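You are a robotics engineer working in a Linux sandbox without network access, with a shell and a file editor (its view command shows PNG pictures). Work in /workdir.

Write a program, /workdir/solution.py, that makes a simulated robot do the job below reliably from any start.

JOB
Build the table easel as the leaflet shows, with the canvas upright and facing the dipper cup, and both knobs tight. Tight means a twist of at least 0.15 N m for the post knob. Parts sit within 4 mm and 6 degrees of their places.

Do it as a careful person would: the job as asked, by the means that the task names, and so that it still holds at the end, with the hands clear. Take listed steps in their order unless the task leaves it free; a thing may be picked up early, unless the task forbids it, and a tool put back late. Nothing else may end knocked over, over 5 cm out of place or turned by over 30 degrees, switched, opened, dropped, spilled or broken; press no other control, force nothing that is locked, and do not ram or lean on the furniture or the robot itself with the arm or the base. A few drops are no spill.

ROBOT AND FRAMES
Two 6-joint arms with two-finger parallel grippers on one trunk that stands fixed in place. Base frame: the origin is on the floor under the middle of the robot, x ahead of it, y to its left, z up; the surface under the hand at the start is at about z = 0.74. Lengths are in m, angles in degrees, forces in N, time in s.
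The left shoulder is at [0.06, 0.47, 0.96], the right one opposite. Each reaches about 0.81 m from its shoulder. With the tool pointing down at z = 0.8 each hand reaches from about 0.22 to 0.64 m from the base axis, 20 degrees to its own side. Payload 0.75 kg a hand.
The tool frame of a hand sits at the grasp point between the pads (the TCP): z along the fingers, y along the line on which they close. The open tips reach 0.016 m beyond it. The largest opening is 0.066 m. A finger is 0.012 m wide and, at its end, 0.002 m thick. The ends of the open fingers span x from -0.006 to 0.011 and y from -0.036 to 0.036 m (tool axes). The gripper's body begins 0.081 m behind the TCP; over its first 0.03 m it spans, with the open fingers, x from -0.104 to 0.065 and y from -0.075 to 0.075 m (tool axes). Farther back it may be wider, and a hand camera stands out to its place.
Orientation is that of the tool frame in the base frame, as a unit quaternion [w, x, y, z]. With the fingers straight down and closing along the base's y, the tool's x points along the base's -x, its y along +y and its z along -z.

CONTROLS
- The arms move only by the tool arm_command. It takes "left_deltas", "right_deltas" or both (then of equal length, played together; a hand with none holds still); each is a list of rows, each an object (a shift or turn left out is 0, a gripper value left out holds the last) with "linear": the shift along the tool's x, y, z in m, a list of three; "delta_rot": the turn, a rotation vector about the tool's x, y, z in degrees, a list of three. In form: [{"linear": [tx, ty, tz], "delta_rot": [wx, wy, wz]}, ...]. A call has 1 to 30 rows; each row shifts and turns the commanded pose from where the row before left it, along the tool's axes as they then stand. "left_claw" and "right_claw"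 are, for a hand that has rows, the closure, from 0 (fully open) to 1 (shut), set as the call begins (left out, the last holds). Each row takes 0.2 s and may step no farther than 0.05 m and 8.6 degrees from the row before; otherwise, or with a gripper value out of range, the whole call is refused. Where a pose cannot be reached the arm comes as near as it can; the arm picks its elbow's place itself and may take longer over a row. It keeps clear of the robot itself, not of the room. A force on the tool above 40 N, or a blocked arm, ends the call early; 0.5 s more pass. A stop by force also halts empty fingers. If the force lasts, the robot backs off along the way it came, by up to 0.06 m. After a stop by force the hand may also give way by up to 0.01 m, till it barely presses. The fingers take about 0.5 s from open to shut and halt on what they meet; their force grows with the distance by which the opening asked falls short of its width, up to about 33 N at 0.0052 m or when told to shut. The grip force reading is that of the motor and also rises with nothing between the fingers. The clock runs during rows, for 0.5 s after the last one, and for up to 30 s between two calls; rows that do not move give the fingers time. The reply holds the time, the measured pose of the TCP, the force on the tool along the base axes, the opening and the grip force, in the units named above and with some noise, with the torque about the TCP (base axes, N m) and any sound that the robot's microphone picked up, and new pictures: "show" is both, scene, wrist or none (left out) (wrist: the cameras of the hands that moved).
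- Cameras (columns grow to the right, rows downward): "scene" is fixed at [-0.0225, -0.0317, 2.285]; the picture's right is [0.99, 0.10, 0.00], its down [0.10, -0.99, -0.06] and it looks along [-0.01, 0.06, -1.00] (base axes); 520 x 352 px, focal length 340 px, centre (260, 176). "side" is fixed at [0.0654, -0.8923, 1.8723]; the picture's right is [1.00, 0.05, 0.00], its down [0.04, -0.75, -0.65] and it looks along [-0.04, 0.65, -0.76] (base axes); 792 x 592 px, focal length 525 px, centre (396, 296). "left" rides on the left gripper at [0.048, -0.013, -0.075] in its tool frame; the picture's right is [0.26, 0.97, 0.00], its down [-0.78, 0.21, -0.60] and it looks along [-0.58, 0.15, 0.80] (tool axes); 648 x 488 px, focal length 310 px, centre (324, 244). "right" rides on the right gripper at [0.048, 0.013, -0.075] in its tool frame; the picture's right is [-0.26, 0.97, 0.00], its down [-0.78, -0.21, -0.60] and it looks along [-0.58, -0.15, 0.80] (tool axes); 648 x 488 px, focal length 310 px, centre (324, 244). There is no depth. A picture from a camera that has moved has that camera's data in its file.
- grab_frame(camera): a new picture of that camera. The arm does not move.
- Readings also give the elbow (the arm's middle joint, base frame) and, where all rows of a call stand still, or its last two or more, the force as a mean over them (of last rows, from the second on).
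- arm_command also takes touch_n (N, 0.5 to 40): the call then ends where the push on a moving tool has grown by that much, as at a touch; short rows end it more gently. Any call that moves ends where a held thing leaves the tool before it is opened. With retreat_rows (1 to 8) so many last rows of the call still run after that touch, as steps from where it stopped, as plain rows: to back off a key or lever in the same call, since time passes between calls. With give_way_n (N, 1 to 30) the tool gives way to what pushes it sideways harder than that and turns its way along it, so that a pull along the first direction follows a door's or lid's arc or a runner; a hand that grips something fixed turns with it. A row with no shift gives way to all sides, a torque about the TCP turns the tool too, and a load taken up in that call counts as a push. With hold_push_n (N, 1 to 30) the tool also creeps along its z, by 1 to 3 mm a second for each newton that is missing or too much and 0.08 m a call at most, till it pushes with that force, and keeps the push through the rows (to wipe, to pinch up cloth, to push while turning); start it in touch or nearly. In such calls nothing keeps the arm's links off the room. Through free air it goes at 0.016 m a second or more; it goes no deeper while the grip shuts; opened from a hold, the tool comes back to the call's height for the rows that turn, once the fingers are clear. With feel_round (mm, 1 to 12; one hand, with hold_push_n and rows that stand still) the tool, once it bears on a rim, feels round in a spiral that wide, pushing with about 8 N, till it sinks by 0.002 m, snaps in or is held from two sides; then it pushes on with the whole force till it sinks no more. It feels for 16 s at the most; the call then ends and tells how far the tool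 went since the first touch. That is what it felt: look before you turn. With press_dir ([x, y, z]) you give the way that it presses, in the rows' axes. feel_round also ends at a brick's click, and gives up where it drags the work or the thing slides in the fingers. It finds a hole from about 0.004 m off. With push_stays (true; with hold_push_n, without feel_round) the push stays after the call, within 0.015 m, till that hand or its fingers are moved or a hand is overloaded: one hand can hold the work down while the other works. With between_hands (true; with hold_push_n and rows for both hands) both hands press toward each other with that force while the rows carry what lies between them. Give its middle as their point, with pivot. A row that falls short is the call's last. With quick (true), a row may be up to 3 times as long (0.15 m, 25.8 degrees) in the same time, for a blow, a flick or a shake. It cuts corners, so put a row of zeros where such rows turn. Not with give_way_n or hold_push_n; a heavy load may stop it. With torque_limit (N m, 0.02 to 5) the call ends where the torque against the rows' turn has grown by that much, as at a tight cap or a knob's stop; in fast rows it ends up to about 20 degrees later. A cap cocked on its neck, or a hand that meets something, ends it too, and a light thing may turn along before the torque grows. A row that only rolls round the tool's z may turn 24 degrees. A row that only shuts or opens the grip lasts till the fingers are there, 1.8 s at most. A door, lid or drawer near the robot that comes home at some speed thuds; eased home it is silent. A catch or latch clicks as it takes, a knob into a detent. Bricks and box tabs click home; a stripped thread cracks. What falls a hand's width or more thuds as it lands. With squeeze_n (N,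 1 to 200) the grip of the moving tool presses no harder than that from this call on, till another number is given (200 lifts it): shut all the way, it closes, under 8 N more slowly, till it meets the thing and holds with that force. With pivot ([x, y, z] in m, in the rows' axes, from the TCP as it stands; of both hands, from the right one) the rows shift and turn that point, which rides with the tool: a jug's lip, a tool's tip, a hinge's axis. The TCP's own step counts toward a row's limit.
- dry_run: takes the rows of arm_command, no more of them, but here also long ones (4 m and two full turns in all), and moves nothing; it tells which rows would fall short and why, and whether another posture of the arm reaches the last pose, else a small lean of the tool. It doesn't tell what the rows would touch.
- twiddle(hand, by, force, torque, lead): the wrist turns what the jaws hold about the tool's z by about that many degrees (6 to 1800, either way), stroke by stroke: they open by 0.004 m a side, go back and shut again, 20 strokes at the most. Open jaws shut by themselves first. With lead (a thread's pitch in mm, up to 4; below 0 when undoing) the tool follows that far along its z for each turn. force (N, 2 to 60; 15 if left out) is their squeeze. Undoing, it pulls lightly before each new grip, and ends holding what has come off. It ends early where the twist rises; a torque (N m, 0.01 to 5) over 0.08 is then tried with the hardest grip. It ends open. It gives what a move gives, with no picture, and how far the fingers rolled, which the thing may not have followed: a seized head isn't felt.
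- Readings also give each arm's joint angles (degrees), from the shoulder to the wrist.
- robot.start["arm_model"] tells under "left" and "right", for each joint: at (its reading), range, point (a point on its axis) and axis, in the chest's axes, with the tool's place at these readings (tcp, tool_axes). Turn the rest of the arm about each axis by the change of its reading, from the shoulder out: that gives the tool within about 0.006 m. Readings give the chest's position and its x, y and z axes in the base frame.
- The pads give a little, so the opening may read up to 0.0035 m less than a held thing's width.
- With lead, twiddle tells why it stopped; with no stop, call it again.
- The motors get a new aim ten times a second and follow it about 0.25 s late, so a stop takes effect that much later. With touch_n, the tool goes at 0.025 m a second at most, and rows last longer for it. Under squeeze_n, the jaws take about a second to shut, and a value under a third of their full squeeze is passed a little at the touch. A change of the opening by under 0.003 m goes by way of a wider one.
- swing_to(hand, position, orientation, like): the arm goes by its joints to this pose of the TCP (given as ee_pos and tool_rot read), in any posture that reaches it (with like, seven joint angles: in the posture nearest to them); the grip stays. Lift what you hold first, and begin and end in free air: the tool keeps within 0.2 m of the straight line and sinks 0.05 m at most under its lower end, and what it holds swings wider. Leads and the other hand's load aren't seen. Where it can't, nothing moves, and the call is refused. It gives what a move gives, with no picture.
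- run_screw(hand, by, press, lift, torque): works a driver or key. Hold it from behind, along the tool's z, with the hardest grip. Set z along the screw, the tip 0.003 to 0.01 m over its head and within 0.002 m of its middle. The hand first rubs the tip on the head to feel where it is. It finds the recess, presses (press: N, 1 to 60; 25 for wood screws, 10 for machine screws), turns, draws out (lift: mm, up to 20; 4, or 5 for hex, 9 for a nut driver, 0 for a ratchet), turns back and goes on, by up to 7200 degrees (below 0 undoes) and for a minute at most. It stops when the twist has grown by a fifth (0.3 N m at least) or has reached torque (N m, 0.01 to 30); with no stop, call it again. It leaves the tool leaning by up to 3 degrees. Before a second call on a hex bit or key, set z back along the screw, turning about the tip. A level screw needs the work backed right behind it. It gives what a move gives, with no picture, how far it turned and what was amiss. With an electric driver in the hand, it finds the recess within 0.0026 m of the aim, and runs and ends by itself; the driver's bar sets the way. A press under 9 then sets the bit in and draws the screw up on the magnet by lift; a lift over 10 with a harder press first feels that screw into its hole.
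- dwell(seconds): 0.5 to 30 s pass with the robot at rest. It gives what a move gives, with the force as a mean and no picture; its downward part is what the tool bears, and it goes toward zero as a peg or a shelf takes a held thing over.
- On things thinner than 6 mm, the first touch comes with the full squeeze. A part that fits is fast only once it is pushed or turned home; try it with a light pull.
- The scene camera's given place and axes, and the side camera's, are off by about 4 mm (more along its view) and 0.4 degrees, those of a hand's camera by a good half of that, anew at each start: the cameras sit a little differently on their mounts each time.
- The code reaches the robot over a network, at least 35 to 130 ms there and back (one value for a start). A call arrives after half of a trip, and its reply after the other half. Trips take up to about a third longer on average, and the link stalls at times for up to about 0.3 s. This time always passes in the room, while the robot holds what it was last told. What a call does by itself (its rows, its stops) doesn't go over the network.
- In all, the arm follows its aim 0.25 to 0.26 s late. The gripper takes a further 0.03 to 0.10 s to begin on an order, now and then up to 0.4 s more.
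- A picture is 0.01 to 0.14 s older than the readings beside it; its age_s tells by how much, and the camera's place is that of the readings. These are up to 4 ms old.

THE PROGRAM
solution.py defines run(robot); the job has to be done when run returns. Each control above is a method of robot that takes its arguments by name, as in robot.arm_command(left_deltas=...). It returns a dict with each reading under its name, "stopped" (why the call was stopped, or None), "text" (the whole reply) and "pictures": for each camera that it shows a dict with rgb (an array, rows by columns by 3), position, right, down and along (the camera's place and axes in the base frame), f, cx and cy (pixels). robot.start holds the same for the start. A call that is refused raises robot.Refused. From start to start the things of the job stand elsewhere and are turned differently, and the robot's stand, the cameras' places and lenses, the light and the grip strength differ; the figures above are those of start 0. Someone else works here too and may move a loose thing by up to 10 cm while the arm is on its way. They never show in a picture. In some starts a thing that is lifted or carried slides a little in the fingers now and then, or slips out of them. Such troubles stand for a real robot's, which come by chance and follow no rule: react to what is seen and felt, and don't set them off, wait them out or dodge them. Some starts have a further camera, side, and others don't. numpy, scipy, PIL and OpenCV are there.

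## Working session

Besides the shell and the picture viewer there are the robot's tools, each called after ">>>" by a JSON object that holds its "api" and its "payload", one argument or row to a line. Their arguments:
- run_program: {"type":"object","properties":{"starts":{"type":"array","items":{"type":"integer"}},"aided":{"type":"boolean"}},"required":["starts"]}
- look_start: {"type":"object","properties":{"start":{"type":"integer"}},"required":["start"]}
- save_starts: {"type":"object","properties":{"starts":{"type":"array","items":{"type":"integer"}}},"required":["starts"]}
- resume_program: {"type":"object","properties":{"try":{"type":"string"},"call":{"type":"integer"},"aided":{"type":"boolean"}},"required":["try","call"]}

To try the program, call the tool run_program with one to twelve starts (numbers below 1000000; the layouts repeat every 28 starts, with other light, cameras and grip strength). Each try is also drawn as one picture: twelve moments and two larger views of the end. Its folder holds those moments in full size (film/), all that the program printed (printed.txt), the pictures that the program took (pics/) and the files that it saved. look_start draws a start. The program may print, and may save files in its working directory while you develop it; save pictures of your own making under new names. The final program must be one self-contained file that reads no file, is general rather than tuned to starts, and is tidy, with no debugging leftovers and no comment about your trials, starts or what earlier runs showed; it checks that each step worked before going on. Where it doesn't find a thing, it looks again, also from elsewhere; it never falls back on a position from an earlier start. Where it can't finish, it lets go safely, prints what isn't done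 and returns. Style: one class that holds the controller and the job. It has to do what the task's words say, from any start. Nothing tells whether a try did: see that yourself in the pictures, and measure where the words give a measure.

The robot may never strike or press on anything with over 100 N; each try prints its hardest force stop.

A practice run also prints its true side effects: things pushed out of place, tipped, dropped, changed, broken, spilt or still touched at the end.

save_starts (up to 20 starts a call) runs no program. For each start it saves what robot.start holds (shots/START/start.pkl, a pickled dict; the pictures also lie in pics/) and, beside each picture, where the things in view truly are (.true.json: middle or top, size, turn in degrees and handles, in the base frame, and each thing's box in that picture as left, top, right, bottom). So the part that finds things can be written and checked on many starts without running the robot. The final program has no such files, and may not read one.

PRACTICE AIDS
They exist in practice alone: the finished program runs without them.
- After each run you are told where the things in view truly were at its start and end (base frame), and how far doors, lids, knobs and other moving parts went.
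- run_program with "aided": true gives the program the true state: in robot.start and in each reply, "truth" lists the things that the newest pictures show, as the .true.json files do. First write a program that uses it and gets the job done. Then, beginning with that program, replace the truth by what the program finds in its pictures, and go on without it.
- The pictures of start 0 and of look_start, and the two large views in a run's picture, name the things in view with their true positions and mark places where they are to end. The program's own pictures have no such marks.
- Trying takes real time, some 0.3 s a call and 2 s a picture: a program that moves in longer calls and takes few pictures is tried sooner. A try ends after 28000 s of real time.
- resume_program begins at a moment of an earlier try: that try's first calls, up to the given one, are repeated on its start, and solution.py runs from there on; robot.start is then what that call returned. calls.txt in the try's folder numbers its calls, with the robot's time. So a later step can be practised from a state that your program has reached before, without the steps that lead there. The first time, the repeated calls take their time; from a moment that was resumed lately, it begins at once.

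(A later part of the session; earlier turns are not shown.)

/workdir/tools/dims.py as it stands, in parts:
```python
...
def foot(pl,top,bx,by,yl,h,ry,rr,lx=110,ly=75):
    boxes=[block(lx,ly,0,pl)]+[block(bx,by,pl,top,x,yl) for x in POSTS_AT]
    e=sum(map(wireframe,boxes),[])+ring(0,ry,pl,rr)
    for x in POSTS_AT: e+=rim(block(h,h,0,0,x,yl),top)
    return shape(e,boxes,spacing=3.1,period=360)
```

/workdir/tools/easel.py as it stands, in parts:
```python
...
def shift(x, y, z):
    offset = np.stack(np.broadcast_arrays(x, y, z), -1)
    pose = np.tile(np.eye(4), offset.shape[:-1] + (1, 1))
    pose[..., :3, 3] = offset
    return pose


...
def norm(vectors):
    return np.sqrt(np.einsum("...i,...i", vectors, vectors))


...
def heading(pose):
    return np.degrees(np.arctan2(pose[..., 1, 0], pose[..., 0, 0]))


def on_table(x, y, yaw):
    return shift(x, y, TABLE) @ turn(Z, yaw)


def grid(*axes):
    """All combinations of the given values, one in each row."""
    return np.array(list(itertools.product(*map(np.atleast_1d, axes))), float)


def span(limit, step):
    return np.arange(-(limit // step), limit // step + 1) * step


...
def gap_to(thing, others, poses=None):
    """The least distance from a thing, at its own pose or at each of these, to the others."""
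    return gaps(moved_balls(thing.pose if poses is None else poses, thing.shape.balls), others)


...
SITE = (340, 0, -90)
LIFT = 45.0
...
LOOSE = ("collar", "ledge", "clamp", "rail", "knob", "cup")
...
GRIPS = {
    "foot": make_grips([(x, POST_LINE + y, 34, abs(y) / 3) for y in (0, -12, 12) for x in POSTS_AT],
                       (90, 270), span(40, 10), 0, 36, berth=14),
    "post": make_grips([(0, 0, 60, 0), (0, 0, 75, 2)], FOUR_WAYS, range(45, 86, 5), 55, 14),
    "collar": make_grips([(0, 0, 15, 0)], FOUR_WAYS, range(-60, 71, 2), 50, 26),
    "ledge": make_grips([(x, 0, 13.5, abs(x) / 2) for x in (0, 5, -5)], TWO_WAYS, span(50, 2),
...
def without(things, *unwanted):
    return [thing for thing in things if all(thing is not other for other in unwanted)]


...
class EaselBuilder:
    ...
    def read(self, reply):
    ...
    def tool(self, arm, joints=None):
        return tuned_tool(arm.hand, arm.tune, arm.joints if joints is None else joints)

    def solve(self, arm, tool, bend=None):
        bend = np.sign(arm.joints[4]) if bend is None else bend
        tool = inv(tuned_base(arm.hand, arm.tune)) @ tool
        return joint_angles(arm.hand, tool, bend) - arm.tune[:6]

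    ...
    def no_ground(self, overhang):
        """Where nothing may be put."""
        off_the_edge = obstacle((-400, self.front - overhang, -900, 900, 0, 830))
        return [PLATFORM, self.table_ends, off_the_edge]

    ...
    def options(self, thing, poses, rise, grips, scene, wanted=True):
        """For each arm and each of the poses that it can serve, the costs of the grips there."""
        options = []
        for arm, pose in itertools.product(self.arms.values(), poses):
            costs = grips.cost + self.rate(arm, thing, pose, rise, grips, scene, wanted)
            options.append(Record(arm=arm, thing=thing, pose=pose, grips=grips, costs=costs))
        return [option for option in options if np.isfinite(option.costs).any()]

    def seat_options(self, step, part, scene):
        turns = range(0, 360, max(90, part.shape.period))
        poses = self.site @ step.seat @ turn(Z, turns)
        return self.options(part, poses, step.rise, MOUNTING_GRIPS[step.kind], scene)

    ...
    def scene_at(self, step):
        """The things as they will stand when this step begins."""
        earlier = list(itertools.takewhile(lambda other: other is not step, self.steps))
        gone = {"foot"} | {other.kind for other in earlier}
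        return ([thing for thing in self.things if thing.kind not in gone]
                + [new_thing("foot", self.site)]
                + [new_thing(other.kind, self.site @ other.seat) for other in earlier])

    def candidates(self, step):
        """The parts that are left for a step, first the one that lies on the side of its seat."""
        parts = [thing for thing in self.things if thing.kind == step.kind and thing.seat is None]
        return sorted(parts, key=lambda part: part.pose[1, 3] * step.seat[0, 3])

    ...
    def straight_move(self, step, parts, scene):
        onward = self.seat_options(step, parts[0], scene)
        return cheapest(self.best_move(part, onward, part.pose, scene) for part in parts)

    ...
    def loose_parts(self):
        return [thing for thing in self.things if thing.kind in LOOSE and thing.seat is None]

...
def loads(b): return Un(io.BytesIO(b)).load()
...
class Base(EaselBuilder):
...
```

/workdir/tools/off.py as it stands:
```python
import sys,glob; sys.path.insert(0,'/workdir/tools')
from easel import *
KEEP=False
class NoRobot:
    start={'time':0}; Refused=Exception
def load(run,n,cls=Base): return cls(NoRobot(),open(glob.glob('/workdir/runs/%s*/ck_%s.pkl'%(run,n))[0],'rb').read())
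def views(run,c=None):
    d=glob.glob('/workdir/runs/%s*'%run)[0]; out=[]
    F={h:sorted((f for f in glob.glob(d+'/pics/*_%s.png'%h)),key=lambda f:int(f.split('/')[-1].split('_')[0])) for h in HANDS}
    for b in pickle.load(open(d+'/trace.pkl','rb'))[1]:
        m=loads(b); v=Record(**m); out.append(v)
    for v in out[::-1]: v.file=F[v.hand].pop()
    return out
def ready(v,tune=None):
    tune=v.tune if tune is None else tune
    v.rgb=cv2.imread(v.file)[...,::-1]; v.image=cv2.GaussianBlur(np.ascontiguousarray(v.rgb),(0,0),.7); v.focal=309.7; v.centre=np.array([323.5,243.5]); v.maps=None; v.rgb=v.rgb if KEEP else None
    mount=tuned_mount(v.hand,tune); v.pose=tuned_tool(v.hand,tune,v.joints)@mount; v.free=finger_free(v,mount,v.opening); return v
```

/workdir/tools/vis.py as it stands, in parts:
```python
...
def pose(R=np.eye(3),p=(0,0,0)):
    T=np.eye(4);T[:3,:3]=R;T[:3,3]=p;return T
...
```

```bash
cd /workdir; ./lg 041 174 | grep -E "site|take|CK step|CK prep|Looking|Stopped|find canvas|find leaf|find knob|locate foot" | cut -c1-170; echo ----; ./lg 041 167 | tail -32 | cut -c1-190
```

```text
[102 162s] find canvas [ 615. -337.  745.] 126 m 0.50 s 0.84/173 err 4/180 
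[102 162s] find leaflet [ 812. -118.  740.] -91 m 0.28 s 0.78/58 err 7/0 
[102 162s] find knob [ 582. -234.  739.] 6 m 0.47 s 0.87/280 err 4/6 
[102 162s] find knob [ 523. -435.  740.] -1 m 0.39 s 0.87/103 err 3/1 
[102 162s] site [360. -20.] -90.0 front 260.0
[102 162s] CK step post rss 264 cpu 86
[102 162s] CK prepare cpu 86
[102 162s] take collar right cost 121 tilt 50 [646. -27. 740.] [ 400. -200.]
Looking again: the collar is not where it was.
[122 217s] CK prepare cpu 92
[122 217s] take collar right cost 31 tilt 50 [332. -78. 740.] [ 400. -200.]
[143 260s] CK prepare cpu 96
[143 260s] take rail right cost 45 tilt 15 [ 331. -237.  740.] [ 375. -375.]
[170 310s] CK prepare cpu 101
[170 310s] take knob right cost 51 tilt 30 [ 582. -234.  739.] [300. 125.]
[194 361s] CK prepare cpu 114
[194 361s] take cup left cost 26 tilt 0 [383.  84. 741.] [425. 150.]
[222 409s] CK prepare cpu 118
[222 409s] take foot right cost -143 tilt 0 [501. -52. 740.] final
[233 426s]   locate foot [ 0.2 -0.7  0.5 -0.2] sup 0.72/86 err 3/0
[248 455s]   locate foot [-0.8  1.9  0.3 -0.5] sup 0.91/129 err 3/1
[248 455s] CK prepare cpu 122
[248 455s] take foot left cost -147 tilt 0 [370. -23. 740.] final
[256 470s]   locate foot [-1.5 -0.2  0.9  0.1] sup 0.91/60 err 2/1
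[272 501s]   locate foot [ 0.4  0.1  0.1 -0. ] sup 0.85/107 err 2/1
[272 501s] CK prepare cpu 128
[272 501s] take post left cost 0 tilt 55 [523. 175. 745.] final
[306 573s] CK step post rss 264 cpu 138
[306 573s] take post left cost 0 tilt 55 [496. 241. 746.] final
[355 662s] CK step collar rss 264 cpu 153
[355 662s] take collar right cost 41 tilt 57 [604. -83. 740.] final
[398 747s] CK step collar rss 264 cpu 163
[398 747s] take collar right cost 6 tilt 54 [ 399. -200.  741.] final
[438 826s] CK step ledge rss 264 cpu 174
[438 826s] take ledge left cost 26 tilt 16 [351. 260. 741.] final
[480 915s] CK step canvas rss 264 cpu 186
Stopped: the canvas cannot be reached.
----
[728 1372s]   wind 100 0.26 24.0 18 tz 0.20
[731 1376s]   foot -0.1 0.0 -0.4 0.0 0.1 -0.1 | foot 0.73/59 post 0.77/8 post 0.19/0 knob 0.86/106 SEAT -0.0 -0.2 0.5 0.1 0.1 -0.2
[731 1376s] calib 29 med 1.5 max 3.5 [3.4 0.8]
[731 1376s] CK step cup rss 266 cpu 215
[731 1376s] take cup right cost 23 tilt -20 [ 273. -175.  741.] final
[739 1391s]   locate cup [ 0.2 -0.2 -0.1 -4. ] sup 0.62/43 err 5/2
[742 1397s]   settled in 1 [0.  0.2 0.5]
[743 1399s]   grip 37.1 33.2 [ 0.4  0.6  0.5 -0.   0.1 -0.1]
[755 1418s]   foot 0.0 -0.1 0.2 0.0 0.1 0.2 | foot 0.82/129 post 0.58/6 post 0.64/13 knob 0.00/0 cup 0.67/48 
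[755 1418s]   foot 0.0 0.0 -0.0 -0.1 -0.0 -0.0 | foot 0.82/128 post 0.58/6 post 0.64/13 knob 0.00/0 cup 0.67/48 
[755 1418s]   hold [ 0.1 -0.1  0.3 -0.1  0.   0. ] 2
[758 1423s]   foot 0.4 -0.2 0.2 0.0 -0.1 -0.1 | foot 0.79/106 post 0.60/6 post 0.65/13 knob 0.00/0 cup 0.69/60 
[758 1423s]   foot -0.1 -0.0 -0.1 -0.0 -0.0 -0.0 | foot 0.79/106 post 0.60/6 post 0.65/13 knob 0.00/0 cup 0.68/59 
[758 1423s]   hold [-0.5  0.1 -0.3  0.3  0.7  0. ] 2
[762 1437s]   settled in 4 [-0.   0.9  0.4  0.   0.9  0.5 -0.   0.8  0.4  0.   0.8  0.5]
[763 1439s]   h 2.4 [-0.8 -0.3 -0.1] [-0.9, 0.2, 1.8]
[764 1440s]   foot -0.6 0.4 -0.2 -0.0 -0.1 0.0 | foot 0.81/96 post 0.67/6 post 0.66/12 knob 0.00/0 cup 0.61/48 
[764 1440s]   foot -0.2 -0.0 -0.2 -0.0 -0.0 0.0 | foot 0.83/96 post 0.67/6 post 0.66/12 knob 0.00/0 cup 0.64/49 
[764 1440s]   hold [-1.1 -0.2  1.   0.   4.1  0.1] 2
[764 1440s]   h 4.5 [-2.3 -1.3 -0.2] [-0.8, 0.3, 0.7]
[765 1444s]   h 6.9 [ 0.6  0.2 -0. ] [-0.6, -7.2, 16.5]
[765 1444s]   RUB 2.5
[766 1450s]   h 8.0 [ 0.7  1.  -0.1] [-2.6, -7.8, 9.6]
[766 1450s]   RUB 5
[767 1456s]   h 7.9 [-0.8  1.  -0. ] [-2.9, -8.9, 9.4]
[767 1456s]   LOWER cup True
[770 1461s]   foot 1.5 -0.1 0.1 0.0 0.4 -0.0 | foot 0.81/125 post 0.67/6 post 0.64/12 cup 0.60/83 SEAT 0.1 -0.3 0.4 0.2 0.1 0.1
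[770 1461s] calib 31 med 1.5 max 3.5 [2.6 0.8]
[770 1461s] CK withdraw cpu 232
The easel is built.
[778 1474s] CK end cpu 232
real 2810 s cpu 232
```

View /workdir/runs/041_start174/film.png

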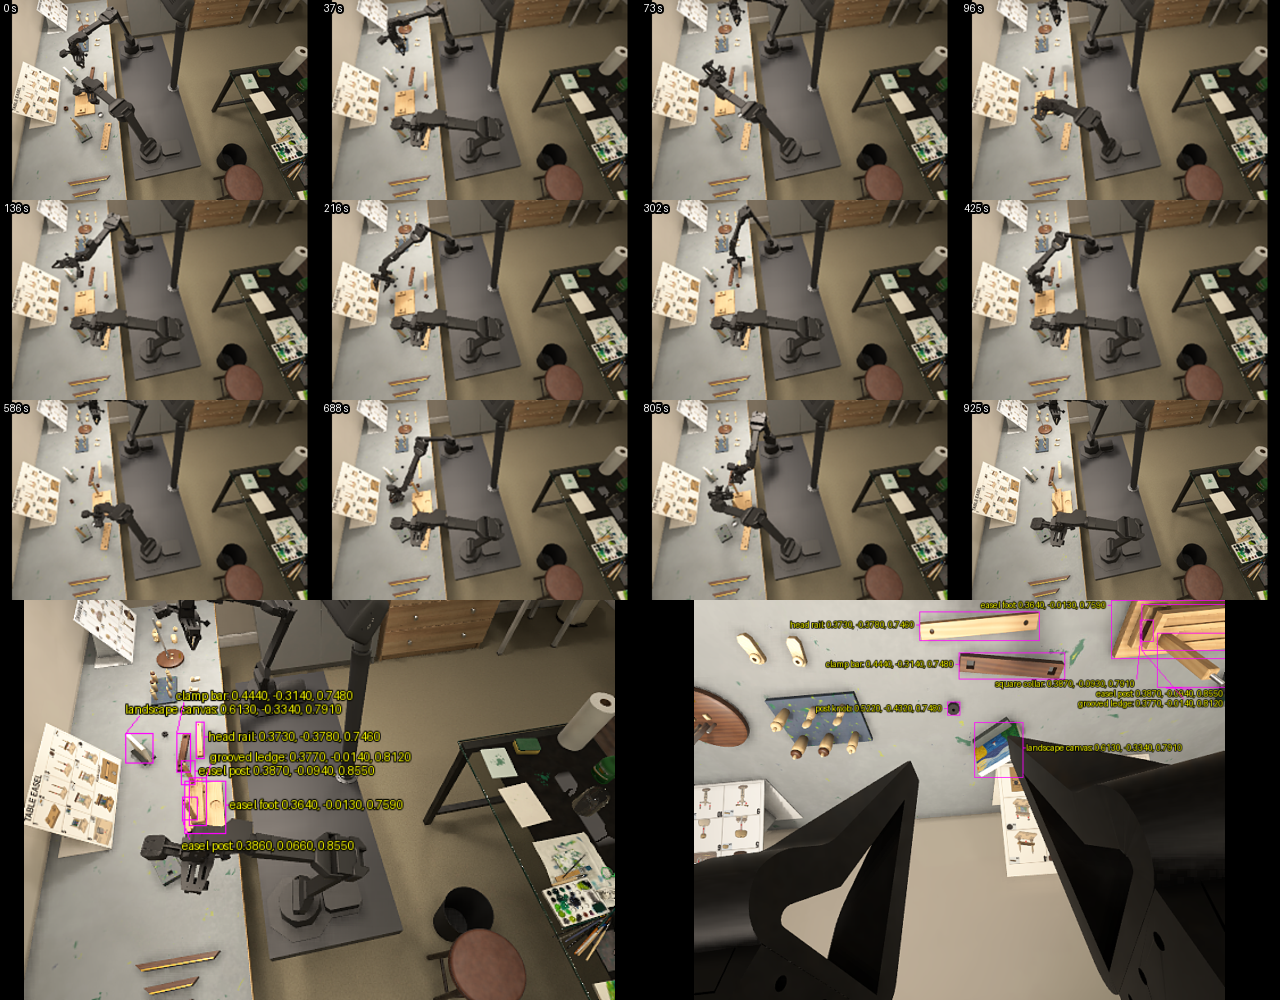

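```bash
cd /workdir && cat > /tmp/u1.py <<'EOF'
from easel import *
import glob
class R: start={'time':0}; Refused=Exception
def load(run,ck):
    b=Base.__new__(Base); n,d=loads(open(glob.glob('runs/%s/ck_%d.pkl'%(run,ck))[0],'rb').read()); b.__dict__.update(d); return b
if __name__=='__main__':
  b=load('041_start174',480)
  step=[s for s in b.steps if s.kind=='canvas'][0]
  part=b.candidates(step)[0]
  print(part.pose[:3,3],heading(part.pose),b.foot.pose[:3,3],heading(b.foot.pose))
  b.site=on_table(*b.foot.pose[:2,3],heading(b.foot.pose))
  g=GRIPS['canvas']
  tilts=np.degrees(np.arcsin(-g.tool[:,2,0]))
  for o in b.seat_options(step,part,b.things): print('seat',o.arm.hand,[(up,i,round(tilts[i]),round(o.costs[up,i])) for up,i in np.argwhere(np.isfinite(o.costs))])
  for o in b.options(part,[part.pose],LIFT,g,b.things): print('take',o.arm.hand,[(up,i,round(tilts[i]),round(o.costs[up,i])) for up,i in np.argwhere(np.isfinite(o.costs))])
  b=load('041_start174',102)
  step=[s for s in b.steps if s.kind=='canvas'][0]
  part=b.candidates(step)[0]
  b.site=on_table(360,-20,-90)
  for o in b.seat_options(step,part,b.scene_at(step)): print('seat',o.arm.hand,[(up,i,round(tilts[i]),round(o.costs[up,i])) for up,i in np.argwhere(np.isfinite(o.costs))])
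  for o in b.options(part,[part.pose],LIFT,g,b.scene_at(step)): print('take',o.arm.hand,[(up,i,round(tilts[i]),round(o.costs[up,i])) for up,i in np.argwhere(np.isfinite(o.costs))])
EOF
./py /tmp/u1.py 2>&1 | sed 's/np.int64(\([0-9]*\))/\1/g'; for d in runs/04[01]_start*; do echo -n "$d "; grep -h "take canvas" $d/log.txt | cut -c1-90; echo; done | grep -v '^$'
```

```text
[ 615.36 -337.3   745.45] -53.64713091444332 [366.2  -13.99 740.  ] -89.84964757597643
seat left [(0, 26, -25, 30), (0, 27, -20, 31), (1, 26, -25, 47)]
seat right [(0, 5, -25, 26), (0, 6, -20, 18), (0, 7, -15, 23), (1, 5, -25, 35)]
take right [(0, 8, -10, 26), (0, 9, -5, 16), (0, 10, 0, 11), (0, 11, 5, 7), (0, 12, 10, 3), (0, 13, 15, 0), (0, 14, 20, 2), (0, 15, 25, 4), (0, 16, 30, 6), (0, 17, 35, 8), (0, 18, 40, 10), (0, 19, 45, 12), (0, 20, 50, 14), (0, 21, -50, 26), (0, 22, -45, 24), (0, 23, -40, 22), (0, 24, -35, 20), (0, 25, -30, 18), (0, 26, -25, 16), (0, 27, -20, 14), (0, 28, -15, 12), (0, 29, -10, 11), (0, 30, -5, 10), (0, 31, 0, 10), (0, 32, 5, 11), (0, 33, 10, 15), (1, 13, 15, 18), (1, 14, 20, 8), (1, 15, 25, 5), (1, 16, 30, 6), (1, 17, 35, 8), (1, 18, 40, 10), (1, 19, 45, 12), (1, 20, 50, 14), (1, 21, -50, 26), (1, 22, -45, 24), (1, 23, -40, 22), (1, 24, -35, 20), (1, 25, -30, 18), (1, 26, -25, 17), (1, 27, -20, 20), (1, 28, -15, 29)]
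seat left [(0, 26, -25, 29), (0, 27, -20, 28), (1, 26, -25, 46)]
seat right [(0, 5, -25, 25), (0, 6, -20, 16), (0, 7, -15, 17), (0, 8, -10, 28), (1, 5, -25, 34)]
take right [(0, 8, -10, 25), (0, 9, -5, 16), (0, 10, 0, 11), (0, 11, 5, 7), (0, 12, 10, 3), (0, 13, 15, 0), (0, 14, 20, 2), (0, 15, 25, 4), (0, 16, 30, 6), (0, 17, 35, 8), (0, 18, 40, 10), (0, 19, 45, 12), (0, 20, 50, 14), (0, 21, -50, 26), (0, 22, -45, 24), (0, 23, -40, 22), (0, 24, -35, 20), (0, 25, -30, 18), (0, 26, -25, 16), (0, 27, -20, 14), (0, 28, -15, 12), (0, 29, -10, 11), (0, 30, -5, 10), (0, 31, 0, 10), (0, 32, 5, 10), (0, 33, 10, 14), (0, 34, 15, 33), (1, 13, 15, 17), (1, 14, 20, 8), (1, 15, 25, 5), (1, 16, 30, 6), (1, 17, 35, 8), (1, 18, 40, 10), (1, 19, 45, 12), (1, 20, 50, 14), (1, 21, -50, 26), (1, 22, -45, 24), (1, 23, -40, 22), (1, 24, -35, 20), (1, 25, -30, 18), (1, 26, -25, 16), (1, 27, -20, 20), (1, 28, -15, 28)]
runs/040_start140 [461 852s] take canvas right cost 17 tilt -20 [ 577. -230.  746.] final
runs/040_start141 [413 760s] take canvas right cost 19 tilt -20 [ 509. -149.  746.] final
runs/040_start142 [360 683s] take canvas right cost 17 tilt -20 [ 526. -184.  746.] final
runs/040_start143 [480 895s] take canvas right cost 24 tilt -20 [ 586. -222.  746.] final
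runs/040_start144 [470 896s] take canvas right cost 16 tilt -20 [ 381. -222.  747.] final
runs/040_start145 [386 716s] take canvas right cost 17 tilt -20 [ 438. -279.  745.] final
runs/040_start146 
runs/040_start147 [496 883s] take canvas right cost 17 tilt -20 [ 544. -256.  746.] final
runs/040_start148 [435 833s] take canvas right cost 20 tilt -20 [ 590. -328.  746.] final
runs/040_start149 [481 888s] take canvas right cost 21 tilt -20 [ 563. -246.  746.] final
runs/040_start150 [405 758s] take canvas right cost 17 tilt -20 [ 512. -329.  746.] final
runs/040_start162 [389 706s] take canvas right cost 18 tilt -20 [479. -57. 745.] final
runs/041_start163 [439 792s] take canvas right cost 19 tilt -20 [ 493. -216.  747.] final
runs/041_start164 [420 793s] take canvas right cost 17 tilt -20 [ 458. -289.  746.] final
runs/041_start165 [461 820s] take canvas right cost 18 tilt -20 [ 588. -208.  745.] final
runs/041_start166 [371 695s] take canvas right cost 18 tilt -20 [ 603. -350.  746.] final
runs/041_start167 [396 711s] take canvas right cost 17 tilt -20 [ 546. -230.  746.] final
runs/041_start168 [513 934s] take canvas right cost 17 tilt -20 [ 577. -231.  746.] final
runs/041_start169 [436 783s] take canvas right cost 19 tilt -20 [ 509. -149.  746.] final
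runs/041_start170 [366 662s] take canvas right cost 17 tilt -20 [ 526. -183.  746.] final
runs/041_start171 [449 824s] take canvas right cost 26 tilt -20 [ 587. -222.  746.] final
runs/041_start172 [427 765s] take canvas right cost 17 tilt -20 [ 381. -222.  747.] final
runs/041_start173 [414 773s] take canvas right cost 17 tilt -20 [ 440. -280.  746.] final
runs/041_start174 
```

```bash
cd /workdir && cp /tmp/u1.py tools/u1.py && cat > /tmp/u2.py <<'EOF'
from easel import *
from u1 import load
b=load('041_start174',102)
step=[s for s in b.steps if s.kind=='canvas'][0]
part=b.candidates(step)[0]
fixed = without(b.things, b.foot, *b.loose_parts()) + b.no_ground(20)
offsets = grid(span(40, 20), span(60, 20), span(15, 15))
sites = on_table(*(offsets + SITE).T)
room = gap_to(b.foot, fixed, sites)
cost = norm(offsets) + 3 * np.maximum(35 - room, 0)
for i in np.argsort(cost)[:40]:
    b.site=sites[i]
    c=[b.straight_move(s,b.candidates(s),b.scene_at(s)) for s in b.steps if s.kind not in LOOSE]
    print(offsets[i],'%.0f'%cost[i],[m and (m.arm.hand[0],round(m.cost)) for m in c])
# why infeasible
b.site=on_table(340,0,-90); arm=b.arms['right']; g=GRIPS['canvas']
seat=b.site@step.seat
for i in (4,6,8,10,12,31,33,35,37):
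  for bend in (1,):
    print(i,'top',b.solve(arm,shift(0,0,step.rise)@seat@g.tool[i],bend).round(0),'low',b.solve(arm,seat@g.tool[i],bend).round(0),'take',b.solve(arm,part.pose@g.tool[i],bend).round(0))
EOF
./py /tmp/u2.py 2>&1 | cut -c1-200
```

```text
[20.  0.  0.] 20 [('l', 0), ('l', 0), None]
[ 20. -20.   0.] 28 [('l', 0), ('l', 0), ('r', 44)]
[20. 20.  0.] 28 [('l', 0), ('l', 0), None]
[0. 0. 0.] 30 [('l', 0), ('l', 0), None]
[40.  0.  0.] 40 [('l', 0), ('l', 0), None]
[ 40.   0. -15.] 43 [('l', 0), ('l', 0), None]
[40.  0. 15.] 43 [('l', 5), ('l', 0), None]
[20. 40.  0.] 45 [('l', 0), ('l', 0), None]
[ 20. -40.   0.] 45 [('l', 0), ('l', 0), ('r', 31)]
[ 40. -20.   0.] 45 [('l', 0), ('l', 0), None]
[40. 20.  0.] 45 [('l', 0), ('l', 0), None]
[ 40. -20. -15.] 47 [('l', 3), ('l', 0), ('r', 47)]
[ 40. -20.  15.] 47 [('l', 6), ('l', 0), None]
[ 40.  20. -15.] 47 [('l', 0), ('l', 0), None]
[40. 20. 15.] 47 [('l', 4), ('l', 0), None]
[  0. -20.   0.] 50 [('l', 0), ('l', 0), ('r', 31)]
[ 0. 20.  0.] 50 [('l', 0), ('l', 0), None]
[ 40. -40.   0.] 57 [('l', 2), ('l', 0), ('r', 40)]
[40. 40.  0.] 58 [('l', 0), ('l', 0), None]
[ 40. -40. -15.] 59 [('l', 7), ('l', 0), ('r', 33)]
[ 40. -40.  15.] 59 [('l', 7), ('l', 0), None]
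[40. 40. 15.] 59 [('l', 4), ('l', 0), None]
[20. 60.  0.] 63 [('l', 0), ('l', 0), None]
[ 20. -60.   0.] 63 [('l', 2), ('l', 0), ('r', 17)]
[20.  0. 15.] 67 [('l', 5), ('l', 0), None]
[ 20.   0. -15.] 67 [('l', 0), ('l', 0), None]
[ 0. 40.  0.] 70 [('l', 0), ('l', 0), None]
[  0. -40.   0.] 70 [('l', 0), ('l', 0), ('r', 20)]
[ 40. -60.   0.] 72 [('l', 5), ('l', 0), ('r', 30)]
[40. 60. 15.] 74 [('l', 2), ('l', 0), None]
[ 40. -60. -15.] 74 [('l', 15), ('l', 0), ('r', 22)]
[ 40. -60.  15.] 74 [('l', 9), ('l', 0), ('r', 36)]
[20. 20. 15.] 74 [('l', 4), ('l', 0), None]
[ 20.  20. -15.] 74 [('l', 0), ('l', 0), None]
[ 20. -20. -15.] 74 [('l', 0), ('l', 0), ('r', 37)]
[ 20. -20.  15.] 74 [('l', 6), ('l', 0), None]
[ 20.  40. -15.] 89 [('l', 0), ('l', 0), None]
[20. 40. 15.] 89 [('l', 4), ('l', 0), None]
[ 20. -40.  15.] 89 [('l', 7), ('l', 0), ('r', 38)]
[ 20. -40. -15.] 89 [('l', 3), ('l', 0), ('r', 26)]
4 top [ 50.  23.  64.  20.  70. 138.] low [ 50.  30.  85.  27.  45. 125.] take [ 4. nan nan nan nan nan]
6 top [ 53.  30.  50.  12.  85. 144.] low [ 53.  33.  76.  15.  56. 137.] take [  7.  71.  18.  18. 102.  64.]
8 top [ 55.  43.  25.   6. 104. 148.] low [ 55.  38.  64.   6.  70. 144.] take [10. 60. 38.  9. 87. 64.]
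10 top [57. nan nan nan nan nan] low [ 57.  46.  50.   0.  85. 148.] take [13. 54. 48.  0. 78. 68.]
12 top [59. nan nan nan nan nan] low [ 59.  59.  26.  -5. 105. 149.] take [ 17.  50.  55. -10.  71.  74.]
31 top [58. nan nan nan nan nan] low [ 58.  48.  47.   0.  86. -32.] take [  14.   53.   49.    0.   78. -112.]
33 top [55. nan nan nan nan nan] low [ 55.  40.  62.   6.  71. -35.] take [  11.   58.   40.    9.   86. -116.]
35 top [ 53.  32.  47.  12.  86. -35.] low [ 53.  34.  74.  14.  57. -42.] take [   8.   67.   24.   18.   99. -117.]
37 top [ 51.  24.  62.  20.  71. -41.] low [ 51.  30.  84.  26.  46. -53.] take [ 5. nan nan nan nan nan]
```

```bash
cd /workdir && cat > /tmp/u3.py <<'EOF'
from easel import *
import glob,sys
for d in sorted(glob.glob('runs/04[01]_start*')):
    moves,meta,log=pickle.load(open(d+'/trace.pkl','rb'))
    last={}
    for m in meta:
        m=loads(m)
        for t in m['truth'] or []: last[t['name']]=(m['n'],t)
    out=[]
    for k in ('dipper cup','post knob','head rail','clamp bar','landscape canvas','grooved ledge','easel post'):
        n,t=last[k]; out.append('%s %.4f %s'%(k.split()[-1],t['centre'][2],t['tilt']))
    print(d[5:],' | '.join(out))
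EOF
./py /tmp/u3.py; for d in runs/04[01]_start*; do echo -n "${d:5} "; awk '/CK step cup/{f=1} f' $d/log.txt | grep -E "take cup|  h |RUB" | sed -E 's/^\[[0-9]+ [0-9]+s\] +//; s/\[.*\] \[.*, (.*)\]/F\1/; s/\[.*//' | tr '\n' ';' | cut -c1-170; echo; done; ls runs/041_start167/ | tail -12
```

```text
040_start140 cup 0.7660 0 | knob 0.9560 0 | rail 0.9420 0 | bar 0.9090 0 | canvas 0.8600 0 | ledge 0.8120 0 | post 0.8550 0
040_start141 cup 0.7660 0 | knob 0.9560 0 | rail 0.9420 0 | bar 0.9090 0 | canvas 0.8600 0 | ledge 0.8120 0 | post 0.8550 0
040_start142 cup 0.7660 0 | knob 0.9560 0 | rail 0.9420 0 | bar 0.9090 0 | canvas 0.8600 0 | ledge 0.8120 0 | post 0.8550 0
040_start143 cup 0.7660 0 | knob 0.9560 0 | rail 0.9420 0 | bar 0.9090 0 | canvas 0.8600 0 | ledge 0.8120 0 | post 0.8550 0
040_start144 cup 0.7660 0 | knob 0.9560 0 | rail 0.9420 0 | bar 0.9090 0 | canvas 0.8600 0 | ledge 0.8120 0 | post 0.8550 0
040_start145 cup 0.7660 0 | knob 0.9560 0 | rail 0.9420 0 | bar 0.9090 0 | canvas 0.8600 0 | ledge 0.8120 0 | post 0.8550 0
040_start146 cup 0.7540 0 | knob 0.7480 0 | rail 0.7460 0 | bar 0.7480 0 | canvas 0.7910 0 | ledge 0.7480 0 | post 0.7660 103
040_start147 cup 0.7660 0 | knob 0.9560 0 | rail 0.9420 0 | bar 0.9090 0 | canvas 0.8600 0 | ledge 0.8120 0 | post 0.8550 0
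040_start148 cup 0.7660 0 | knob 0.9560 0 | rail 0.9420 0 | bar 0.9090 0 | canvas 0.8600 0 | ledge 0.8120 0 | post 0.8550 0
040_start149 cup 0.7660 0 | knob 0.9560 0 | rail 0.9420 0 | bar 0.9090 0 | canvas 0.8600 0 | ledge 0.8120 0 | post 0.8550 0
040_start150 cup 0.7660 0 | knob 0.9560 0 | rail 0.9420 0 | bar 0.9090 0 | canvas 0.8600 0 | ledge 0.8120 0 | post 0.8550 0
040_start162 cup 0.7660 0 | knob 0.9560 0 | rail 0.9420 0 | bar 0.9090 0 | canvas 0.8600 0 | ledge 0.8120 0 | post 0.8550 0
041_start163 cup 0.7660 0 | knob 0.9560 0 | rail 0.9420 0 | bar 0.9090 0 | canvas 0.8600 0 | ledge 0.8120 0 | post 0.8550 0
041_start164 cup 0.7660 0 | knob 0.9560 0 | rail 0.9420 0 | bar 0.9090 0 | canvas 0.8600 0 | ledge 0.8120 0 | post 0.8550 0
041_start165 cup 0.7660 0 | knob 0.9560 0 | rail 0.9420 0 | bar 0.9090 0 | canvas 0.8600 0 | ledge 0.8120 0 | post 0.8550 0
041_start166 cup 0.7660 0 | knob 0.9560 0 | rail 0.9420 0 | bar 0.9090 0 | canvas 0.8600 0 | ledge 0.8120 0 | post 0.8550 0
041_start167 cup 0.7680 6 | knob 0.9560 0 | rail 0.9420 0 | bar 0.9090 0 | canvas 0.8600 0 | ledge 0.8120 0 | post 0.8550 0
041_start168 cup 0.7660 0 | knob 0.9560 0 | rail 0.9420 0 | bar 0.9090 0 | canvas 0.8600 0 | ledge 0.8120 0 | post 0.8550 0
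041_start169 cup 0.7660 0 | knob 0.9560 0 | rail 0.9420 0 | bar 0.9090 0 | canvas 0.8600 0 | ledge 0.8120 0 | post 0.8550 0
041_start170 cup 0.7660 0 | knob 0.9560 0 | rail 0.9420 0 | bar 0.9090 0 | canvas 0.8600 0 | ledge 0.8120 0 | post 0.8550 0
041_start171 cup 0.7660 0 | knob 0.9560 0 | rail 0.9420 0 | bar 0.9090 0 | canvas 0.8600 0 | ledge 0.8120 0 | post 0.8550 0
041_start172 cup 0.7660 0 | knob 0.9560 0 | rail 0.9420 0 | bar 0.9090 0 | canvas 0.8600 0 | ledge 0.8120 0 | post 0.8550 0
041_start173 cup 0.7660 0 | knob 0.9560 0 | rail 0.9420 0 | bar 0.9090 0 | canvas 0.8600 0 | ledge 0.8120 0 | post 0.8550 0
041_start174 cup 0.7540 0 | knob 0.7480 0 | rail 0.7460 0 | bar 0.7480 0 | canvas 0.7910 0 | ledge 0.8120 0 | post 0.8550 1
040_start140 take cup left cost 26 tilt 30 ;h 1.5 F2.6;h 1.3 F2.8;h 0.6 F3.2;

040_start141 take cup left cost 26 tilt 30 ;h 1.1 F2.6;h 1.3 F2.1;h 1.1 F7.3;

040_start142 take cup left cost 26 tilt 30 ;h 1.6 F2.4;h 1.4 F1.9;h 0.6 F3.9;

040_start143 take cup right cost 26 tilt 30 ;h 0.6 F2.9;h 1.0 F2.2;h 0.3 F6.4;

040_start144 take cup left cost 34 tilt 30 ;h 1.7 F1.3;h 1.6 F2.4;h 0.9 F2.8;

040_start145 take cup left cost 28 tilt 30 ;h 1.5 F1.6;h 1.4 F1.8;h 0.6 F6.8;

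040_start146 
040_start147 take cup left cost 26 tilt 30 ;h 1.7 F1.5;h 1.9 F2.2;h 0.8 F2.4;

040_start148 take cup left cost 26 tilt 30 ;h 1.4 F1.1;h 1.3 F1.0;h 0.6 F5.8;

040_start149 take cup right cost 26 tilt 30 ;h 1.6 F1.8;h 0.8 F2.3;h 0.3 F3.4;

040_start150 take cup left cost 26 tilt 30 ;h 2.7 F1.9;h 1.7 F0.6;h 0.7 F3.2;

040_start162 take cup left cost 27 tilt 30 ;h 0.8 F2.4;h 0.7 F2.5;h 0.7 F4.5;

041_start163 take cup left cost 26 tilt 30 ;h 1.3 F2.6;h 1.8 F1.4;h 1.4 F3.4;

041_start164 take cup right cost 26 tilt 30 ;h 1.2 F1.4;h 1.3 F1.4;h 0.5 F3.3;

041_start165 take cup right cost 26 tilt 30 ;h 2.4 F1.0;h 1.8 F1.5;h -0.1 F3.6;

041_start166 take cup left cost 26 tilt 30 ;h 2.0 F2.3;h 1.7 F1.4;h 0.8 F3.6;

041_start167 take cup right cost 23 tilt -20 ;h 2.4 F1.8;h 4.5 F0.7;h 6.9 F16.5;RUB 2.5;h 8.0 F9.6;RUB 5;h 7.9 F9.4;

041_start168 take cup left cost 26 tilt 30 ;h 2.1 F1.2;h 2.3 F1.7;h 0.8 F5.7;

041_start169 take cup left cost 26 tilt 30 ;h 1.2 F2.2;h 1.1 F1.9;h 0.7 F4.9;

041_start170 take cup left cost 26 tilt 30 ;h 1.5 F2.6;h 1.5 F1.9;h 1.3 F3.4;

041_start171 take cup right cost 26 tilt 30 ;h 1.5 F1.5;h 1.2 F1.6;h 0.8 F2.9;

041_start172 take cup left cost 34 tilt 30 ;h 1.5 F1.8;h 1.6 F1.6;h 1.0 F6.1;

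041_start173 take cup left cost 28 tilt 30 ;h 1.4 F2.6;h 1.5 F2.9;h 0.8 F6.9;

041_start174 
dbg_739.jpg
dbg_755.jpg
dbg_758.jpg
dbg_764.jpg
dbg_770.jpg
film
film.png
log.txt
pics
printed.txt
solution.py
trace.pkl
```

```bash
cd /workdir && cat st; ./st 041_start167 758 764 770; cat /tmp/t2.py | head -30; ./py /tmp/t2.py 041_start167 731 755 770 2>&1 | cut -c1-200
```

```text
#!/usr/bin/env python3
import cv2,numpy as np,glob,sys,os
d=glob.glob('/workdir/runs/%s*'%sys.argv[1])[0]
if len(sys.argv)==2: print(sorted(os.path.basename(f)[4:-4] for f in glob.glob(d+'/dbg_*'))); sys.exit()
ims=[cv2.imread(glob.glob(d+'/dbg_*%s.jpg'%n.zfill(3))[0]) for n in sys.argv[2:]]
T=[im[:,i:i+648] for im in ims for i in range(0,im.shape[1],648)]
if len(T)%2: T.append(0*T[0])
cv2.imwrite('/workdir/view/a.png',np.vstack([np.hstack(T[i:i+2]) for i in range(0,len(T),2)]))
from off import *
import sys
run=sys.argv[1]; a,b=int(sys.argv[3]),int(sys.argv[4])
c=load(run,sys.argv[2])
moves,meta,log=pickle.load(open(glob.glob('/workdir/runs/%s*'%run)[0]+'/trace.pkl','rb'))
L={n:(k,d) for n,name,k,d in log}
for n,kind,hand,q0,a0,aims,q1,ld in moves:
    if a<=n<=b:
        arm=c.arms[hand]; op=L[n][1][hand+'_gripper_width']*1000
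        P=np.vstack([np.linspace(q0,q1,12)]) if kind=='swing' else np.vstack([q0,aims,q1])
        out=[]
        for t in c.things:
            B=c.body(arm,P,op)
            g=gaps(B,[t])
            if g.min()<25:
                i=g.argmin(); bi=gaps(B[i][:,None],[t]).argmin()
                out.append('%s %.0f(row %d/%d ball %d)'%(t.kind,g.min(),i,len(P),bi))
        print(n,kind,hand,q1.round(0),c.tool(arm,q1)[:3,3].round(0),L[n][1][hand+'_ft_force'],out)
756 steer right [ 69.  39.  80. -17.  58. -96.] [297.  -3. 820.] [1.6, 5.4, -2.4] ['canvas 24(row 0/3 ball 44)', 'ledge 24(row 0/3 ball 15)', 'rail 19(row 1/3 ball 44)', 'clamp 17(row 0/3 ball 44)']
757 steer right [ 69.  41.  81. -18.  54. -94.] [298.  -4. 793.] [0.4, -0.8, 1.3] ['foot 17(row 6/7 ball 12)', 'canvas 23(row 2/7 ball 44)', 'ledge 21(row 6/7 ball 9)', 'clamp 16(row 1/7 ball 44)']
759 steer right [ 69.  42.  80. -20.  54. -92.] [297.  -4. 787.] [-0.5, -0.9, 3.1] ['foot 11(row 12/13 ball 12)', 'canvas 23(row 0/13 ball 44)', 'ledge 22(row 1/13 ball 15)', 'clamp 18(row 1/13 ball 4
760 steer right [ 69.  42.  80. -19.  54. -93.] [297.   1. 791.] [-0.6, -0.3, 0.8] ['foot 11(row 0/13 ball 12)', 'canvas 22(row 3/13 ball 44)', 'ledge 19(row 1/13 ball 3)', 'rail 24(row 1/13 ball 45)'
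761 steer right [ 69.  42.  80. -20.  54. -93.] [297.  -1. 790.] [0.1, -0.7, 0.5] ['foot 14(row 12/13 ball 12)', 'canvas 23(row 3/13 ball 44)', 'ledge 20(row 1/13 ball 15)', 'rail 24(row 1/13 ball 45)
762 steer right [ 69.  42.  80. -20.  54. -92.] [297.  -0. 790.] [0.6, 0.5, 1.5] ['foot 14(row 12/13 ball 12)', 'canvas 23(row 3/13 ball 44)', 'ledge 20(row 1/13 ball 15)', 'rail 25(row 1/13 ball 45)'
763 steer right [ 69.  43.  81. -20.  53. -92.] [296.  -1. 781.] [-0.9, 0.2, 1.8] ['foot 6(row 7/8 ball 12)', 'ledge 23(row 0/8 ball 21)', 'clamp 24(row 0/8 ball 45)']
765 steer right [ 70.  43.  81. -23.  53. -91.] [298.   0. 784.] [-0.6, -7.2, 16.5] ['foot 5(row 3/5 ball 0)', 'ledge 22(row 4/5 ball 9)']
766 steer right [ 70.  43.  81. -23.  53. -90.] [298.   1. 785.] [-2.6, -7.8, 9.6] ['foot 5(row 1/30 ball 0)', 'ledge 21(row 14/30 ball 21)']
767 steer right [ 70.  43.  80. -23.  54. -90.] [296.   1. 785.] [-2.9, -8.9, 9.4] ['foot 8(row 28/30 ball 0)', 'ledge 19(row 14/30 ball 21)']
768 steer right [ 70.  43.  80. -23.  54. -90.] [296.   2. 785.] [-2.2, -5.7, 8.6] ['foot 8(row 1/7 ball 0)', 'ledge 24(row 6/7 ball 9)']
769 steer right [ 70.  39.  80. -22.  58. -91.] [297.   0. 822.] [1.1, 0.8, -2.6] ['foot 9(row 0/8 ball 12)', 'ledge 23(row 4/8 ball 1)', 'clamp 24(row 7/8 ball 44)']
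```

View /workdir/view/a.png

```text
The path /workdir/view/a.png does not exist. Please provide a valid path.
```

```bash
cd /workdir && ls -la view | head; ./st 041_start167 758 764 770; ls -la view | head; df -h /workdir /tmp | cat
```

```text
total 1112
drwxr-xr-x  2 agent agent   4096 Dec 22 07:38 .
drwxr-xr-x 10 agent agent   4096 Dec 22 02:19 ..
-rw-r--r--  1 agent agent 649250 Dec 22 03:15 b.png
-rw-r--r--  1 agent agent 479051 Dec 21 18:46 lay.png
total 2952
drwxr-xr-x  2 agent agent    4096 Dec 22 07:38 .
drwxr-xr-x 10 agent agent    4096 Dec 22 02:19 ..
-rw-r--r--  1 agent agent 1884113 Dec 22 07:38 a.png
-rw-r--r--  1 agent agent  649250 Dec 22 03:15 b.png
-rw-r--r--  1 agent agent  479051 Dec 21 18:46 lay.png
Filesystem      Size  Used Avail Use% Mounted on
/dev/vda        252G  6.4G   75G   8% /
/dev/vda        252G  6.4G   75G   8% /
```

View /workdir/view/a.png

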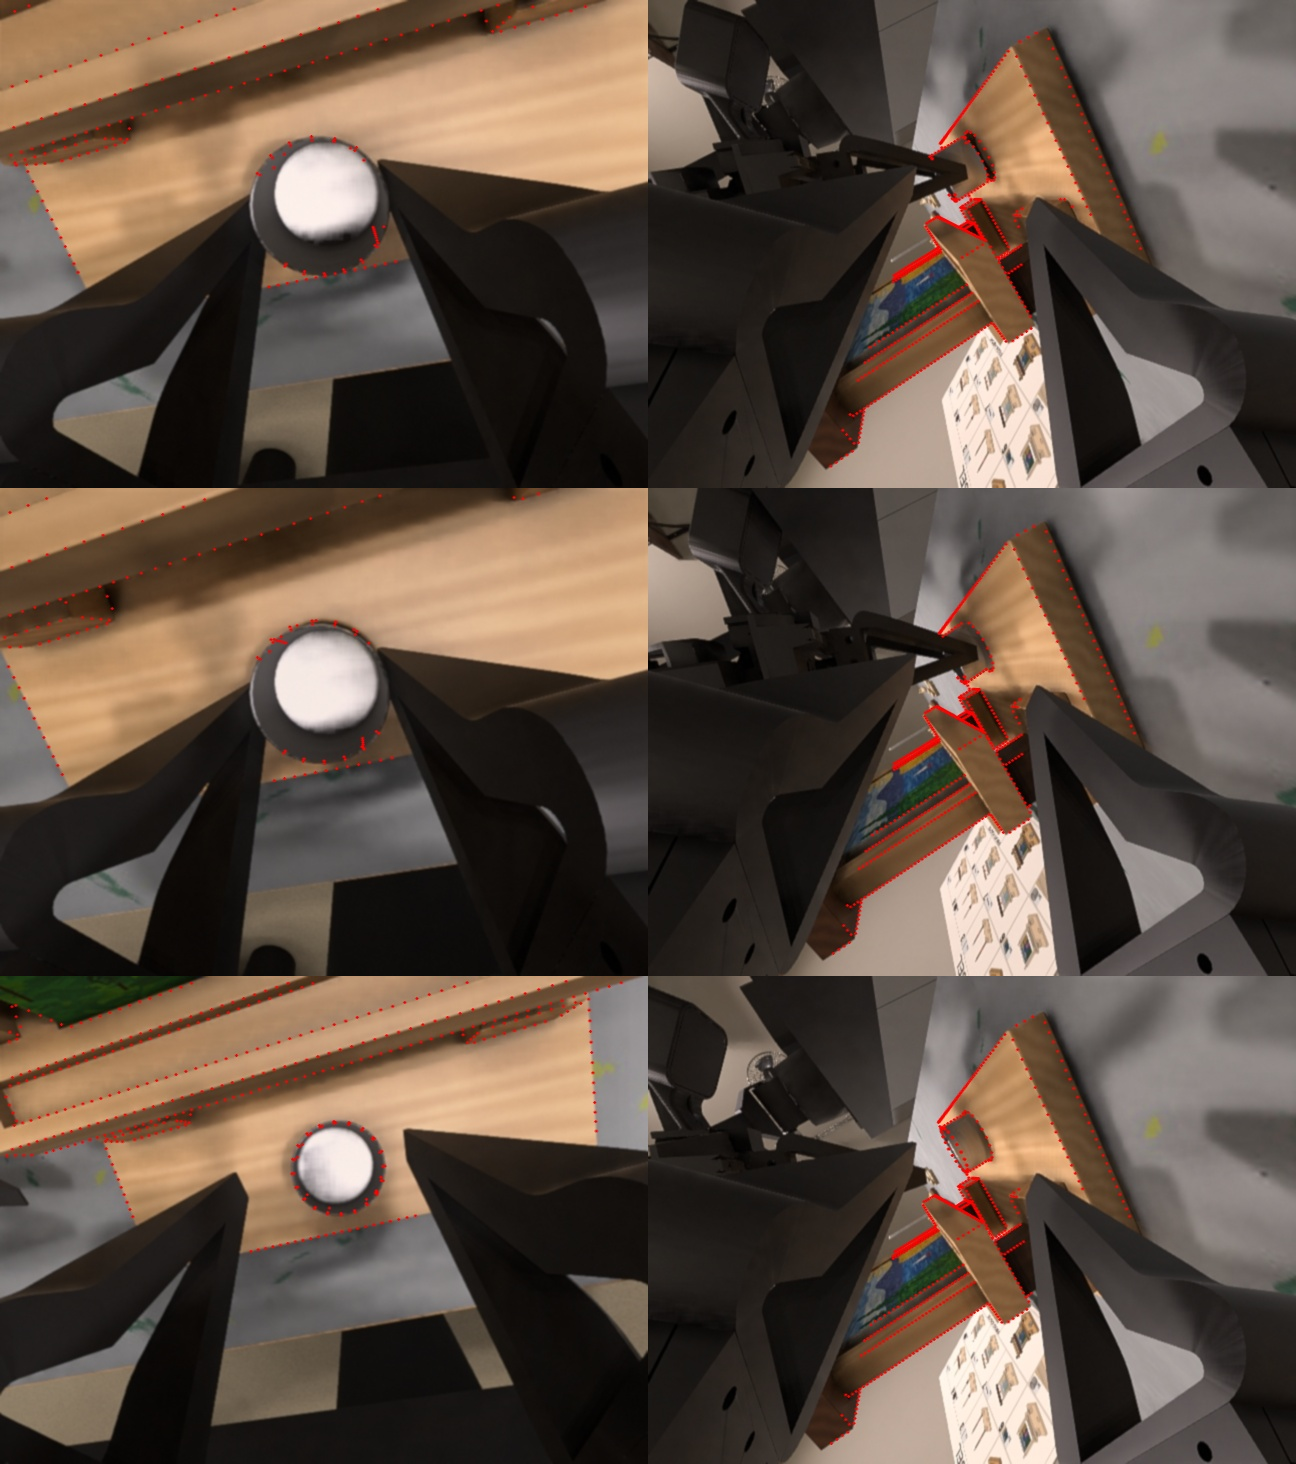

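```bash
cd /workdir && cat > /tmp/u4.py <<'EOF'
from easel import *
import glob,sys
d='runs/'+sys.argv[1]
moves,meta,log=pickle.load(open(d+'/trace.pkl','rb'))
for m in meta:
    m=loads(m)
    if m['n']>=int(sys.argv[2]) :
        print(m['n'],m['hand'],[(t['name'],t['centre'],t['tilt'],t['yaw']) for t in m['truth'] if t['name'] in('dipper cup','easel foot')])
EOF
./py /tmp/u4.py 041_start167 739; cat /tmp/t4.py | head -30; grep -h "  hold" runs/04[01]_start*/log.txt | wc -l; for d in runs/04[01]_start*; do awk -v d=${d:5} '/take /{k=$4} /  hold/{s=$0; gsub(/.*hold \[/,"",s); gsub(/\].*/,"",s); n=split(s,a," "); if (a[5]>2.5||a[5]<-2.5) print d,k,$1,s}' $d/log.txt; done
```

```text
739 right [('easel foot', [0.343, 0.002, 0.759], 0, -91.0), ('dipper cup', [0.27, -0.171, 0.754], 0, 160.0)]
755 right [('easel foot', [0.343, 0.002, 0.759], 0, -91.0), ('dipper cup', [0.299, 0.0, 0.806], 1, 11.0)]
755 left [('easel foot', [0.343, 0.002, 0.759], 0, -91.0), ('dipper cup', [0.299, 0.0, 0.806], 1, 11.0)]
758 right [('easel foot', [0.343, 0.002, 0.759], 0, -91.0), ('dipper cup', [0.299, 0.0, 0.778], 0, 11.0)]
758 left [('easel foot', [0.343, 0.002, 0.759], 0, -91.0), ('dipper cup', [0.299, 0.0, 0.778], 0, 11.0)]
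764 right [('easel foot', [0.343, 0.002, 0.759], 0, -91.0), ('dipper cup', [0.298, 0.002, 0.768], 1, 11.0)]
764 left [('easel foot', [0.343, 0.002, 0.759], 0, -91.0), ('dipper cup', [0.298, 0.002, 0.768], 1, 11.0)]
770 right [('easel foot', [0.343, 0.002, 0.759], 0, -91.0), ('dipper cup', [0.299, 0.002, 0.768], 6, 12.0)]
770 left [('easel foot', [0.343, 0.002, 0.759], 0, -91.0), ('dipper cup', [0.299, 0.002, 0.768], 6, 12.0)]
from off import *
import sys
run=sys.argv[1]; kind=sys.argv[2]
for v in views(run):
    if int(sys.argv[3])<=v.n<=int(sys.argv[4]):
        print(v.n,v.hand,[(t['centre'],t['yaw'],t['tilt']) for t in v.truth or [] if KIND.get(t['name'])==kind],[(p[:3,3].round(0),round(float(heading(p)))) for k,p in v.things if k==kind])
762
040_start141 post [260  2.2  0.5 -1.2  0.5 -2.9 -0.2
040_start143 knob [738 -0.3 -0.1 -0.1  0.1  3.5 -0. 
040_start144 knob [595 -0.3 -0.1 -3.8 -0.   3.2 -0. 
040_start147 clamp [560  0.1 -0.  -0.1 -0.4  3.1  0.1
040_start149 rail [588  0.1  0.  -0.1 -0.  -4.8  0.1
040_start149 rail [596  0.7  0.   0.   0.  -3.9  0. 
040_start149 knob [627 -0.7 -0.4 -1.9  0.1 -2.7  0. 
040_start149 knob [636  0.4  0.  -0.1 -0.1 -2.6  0. 
041_start164 knob [602  0.1 -0.1 -2.5  0.1 -3.6  0. 
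041_start166 rail [481  1.5 -0.4 -1.1 -0.1 -4.5  0.3
041_start167 cup [764 -1.1 -0.2  1.   0.   4.1  0.1
041_start169 post [314  4.3  0.1 -0.1  0.5 -7.1 -0. 
041_start170 collar [309  1.2 -0.3 -2.9 -0.3  3.5  0.3
041_start171 knob [722  0.3 -0.5  0.3  0.1  2.7 -0. 
041_start173 collar [313  1.6 -0.4 -2.4 -0.2  3.7  0.1
041_start173 collar [351 -0.2 -0.4 -5.6 -0.3  4.7  0.4
041_start173 rail [509  0.8  0.6 -0.7  0.5 -5.5  0.3
041_start173 knob [543  0.  -0.3 -0.8  0.1 -2.6  0. 
```

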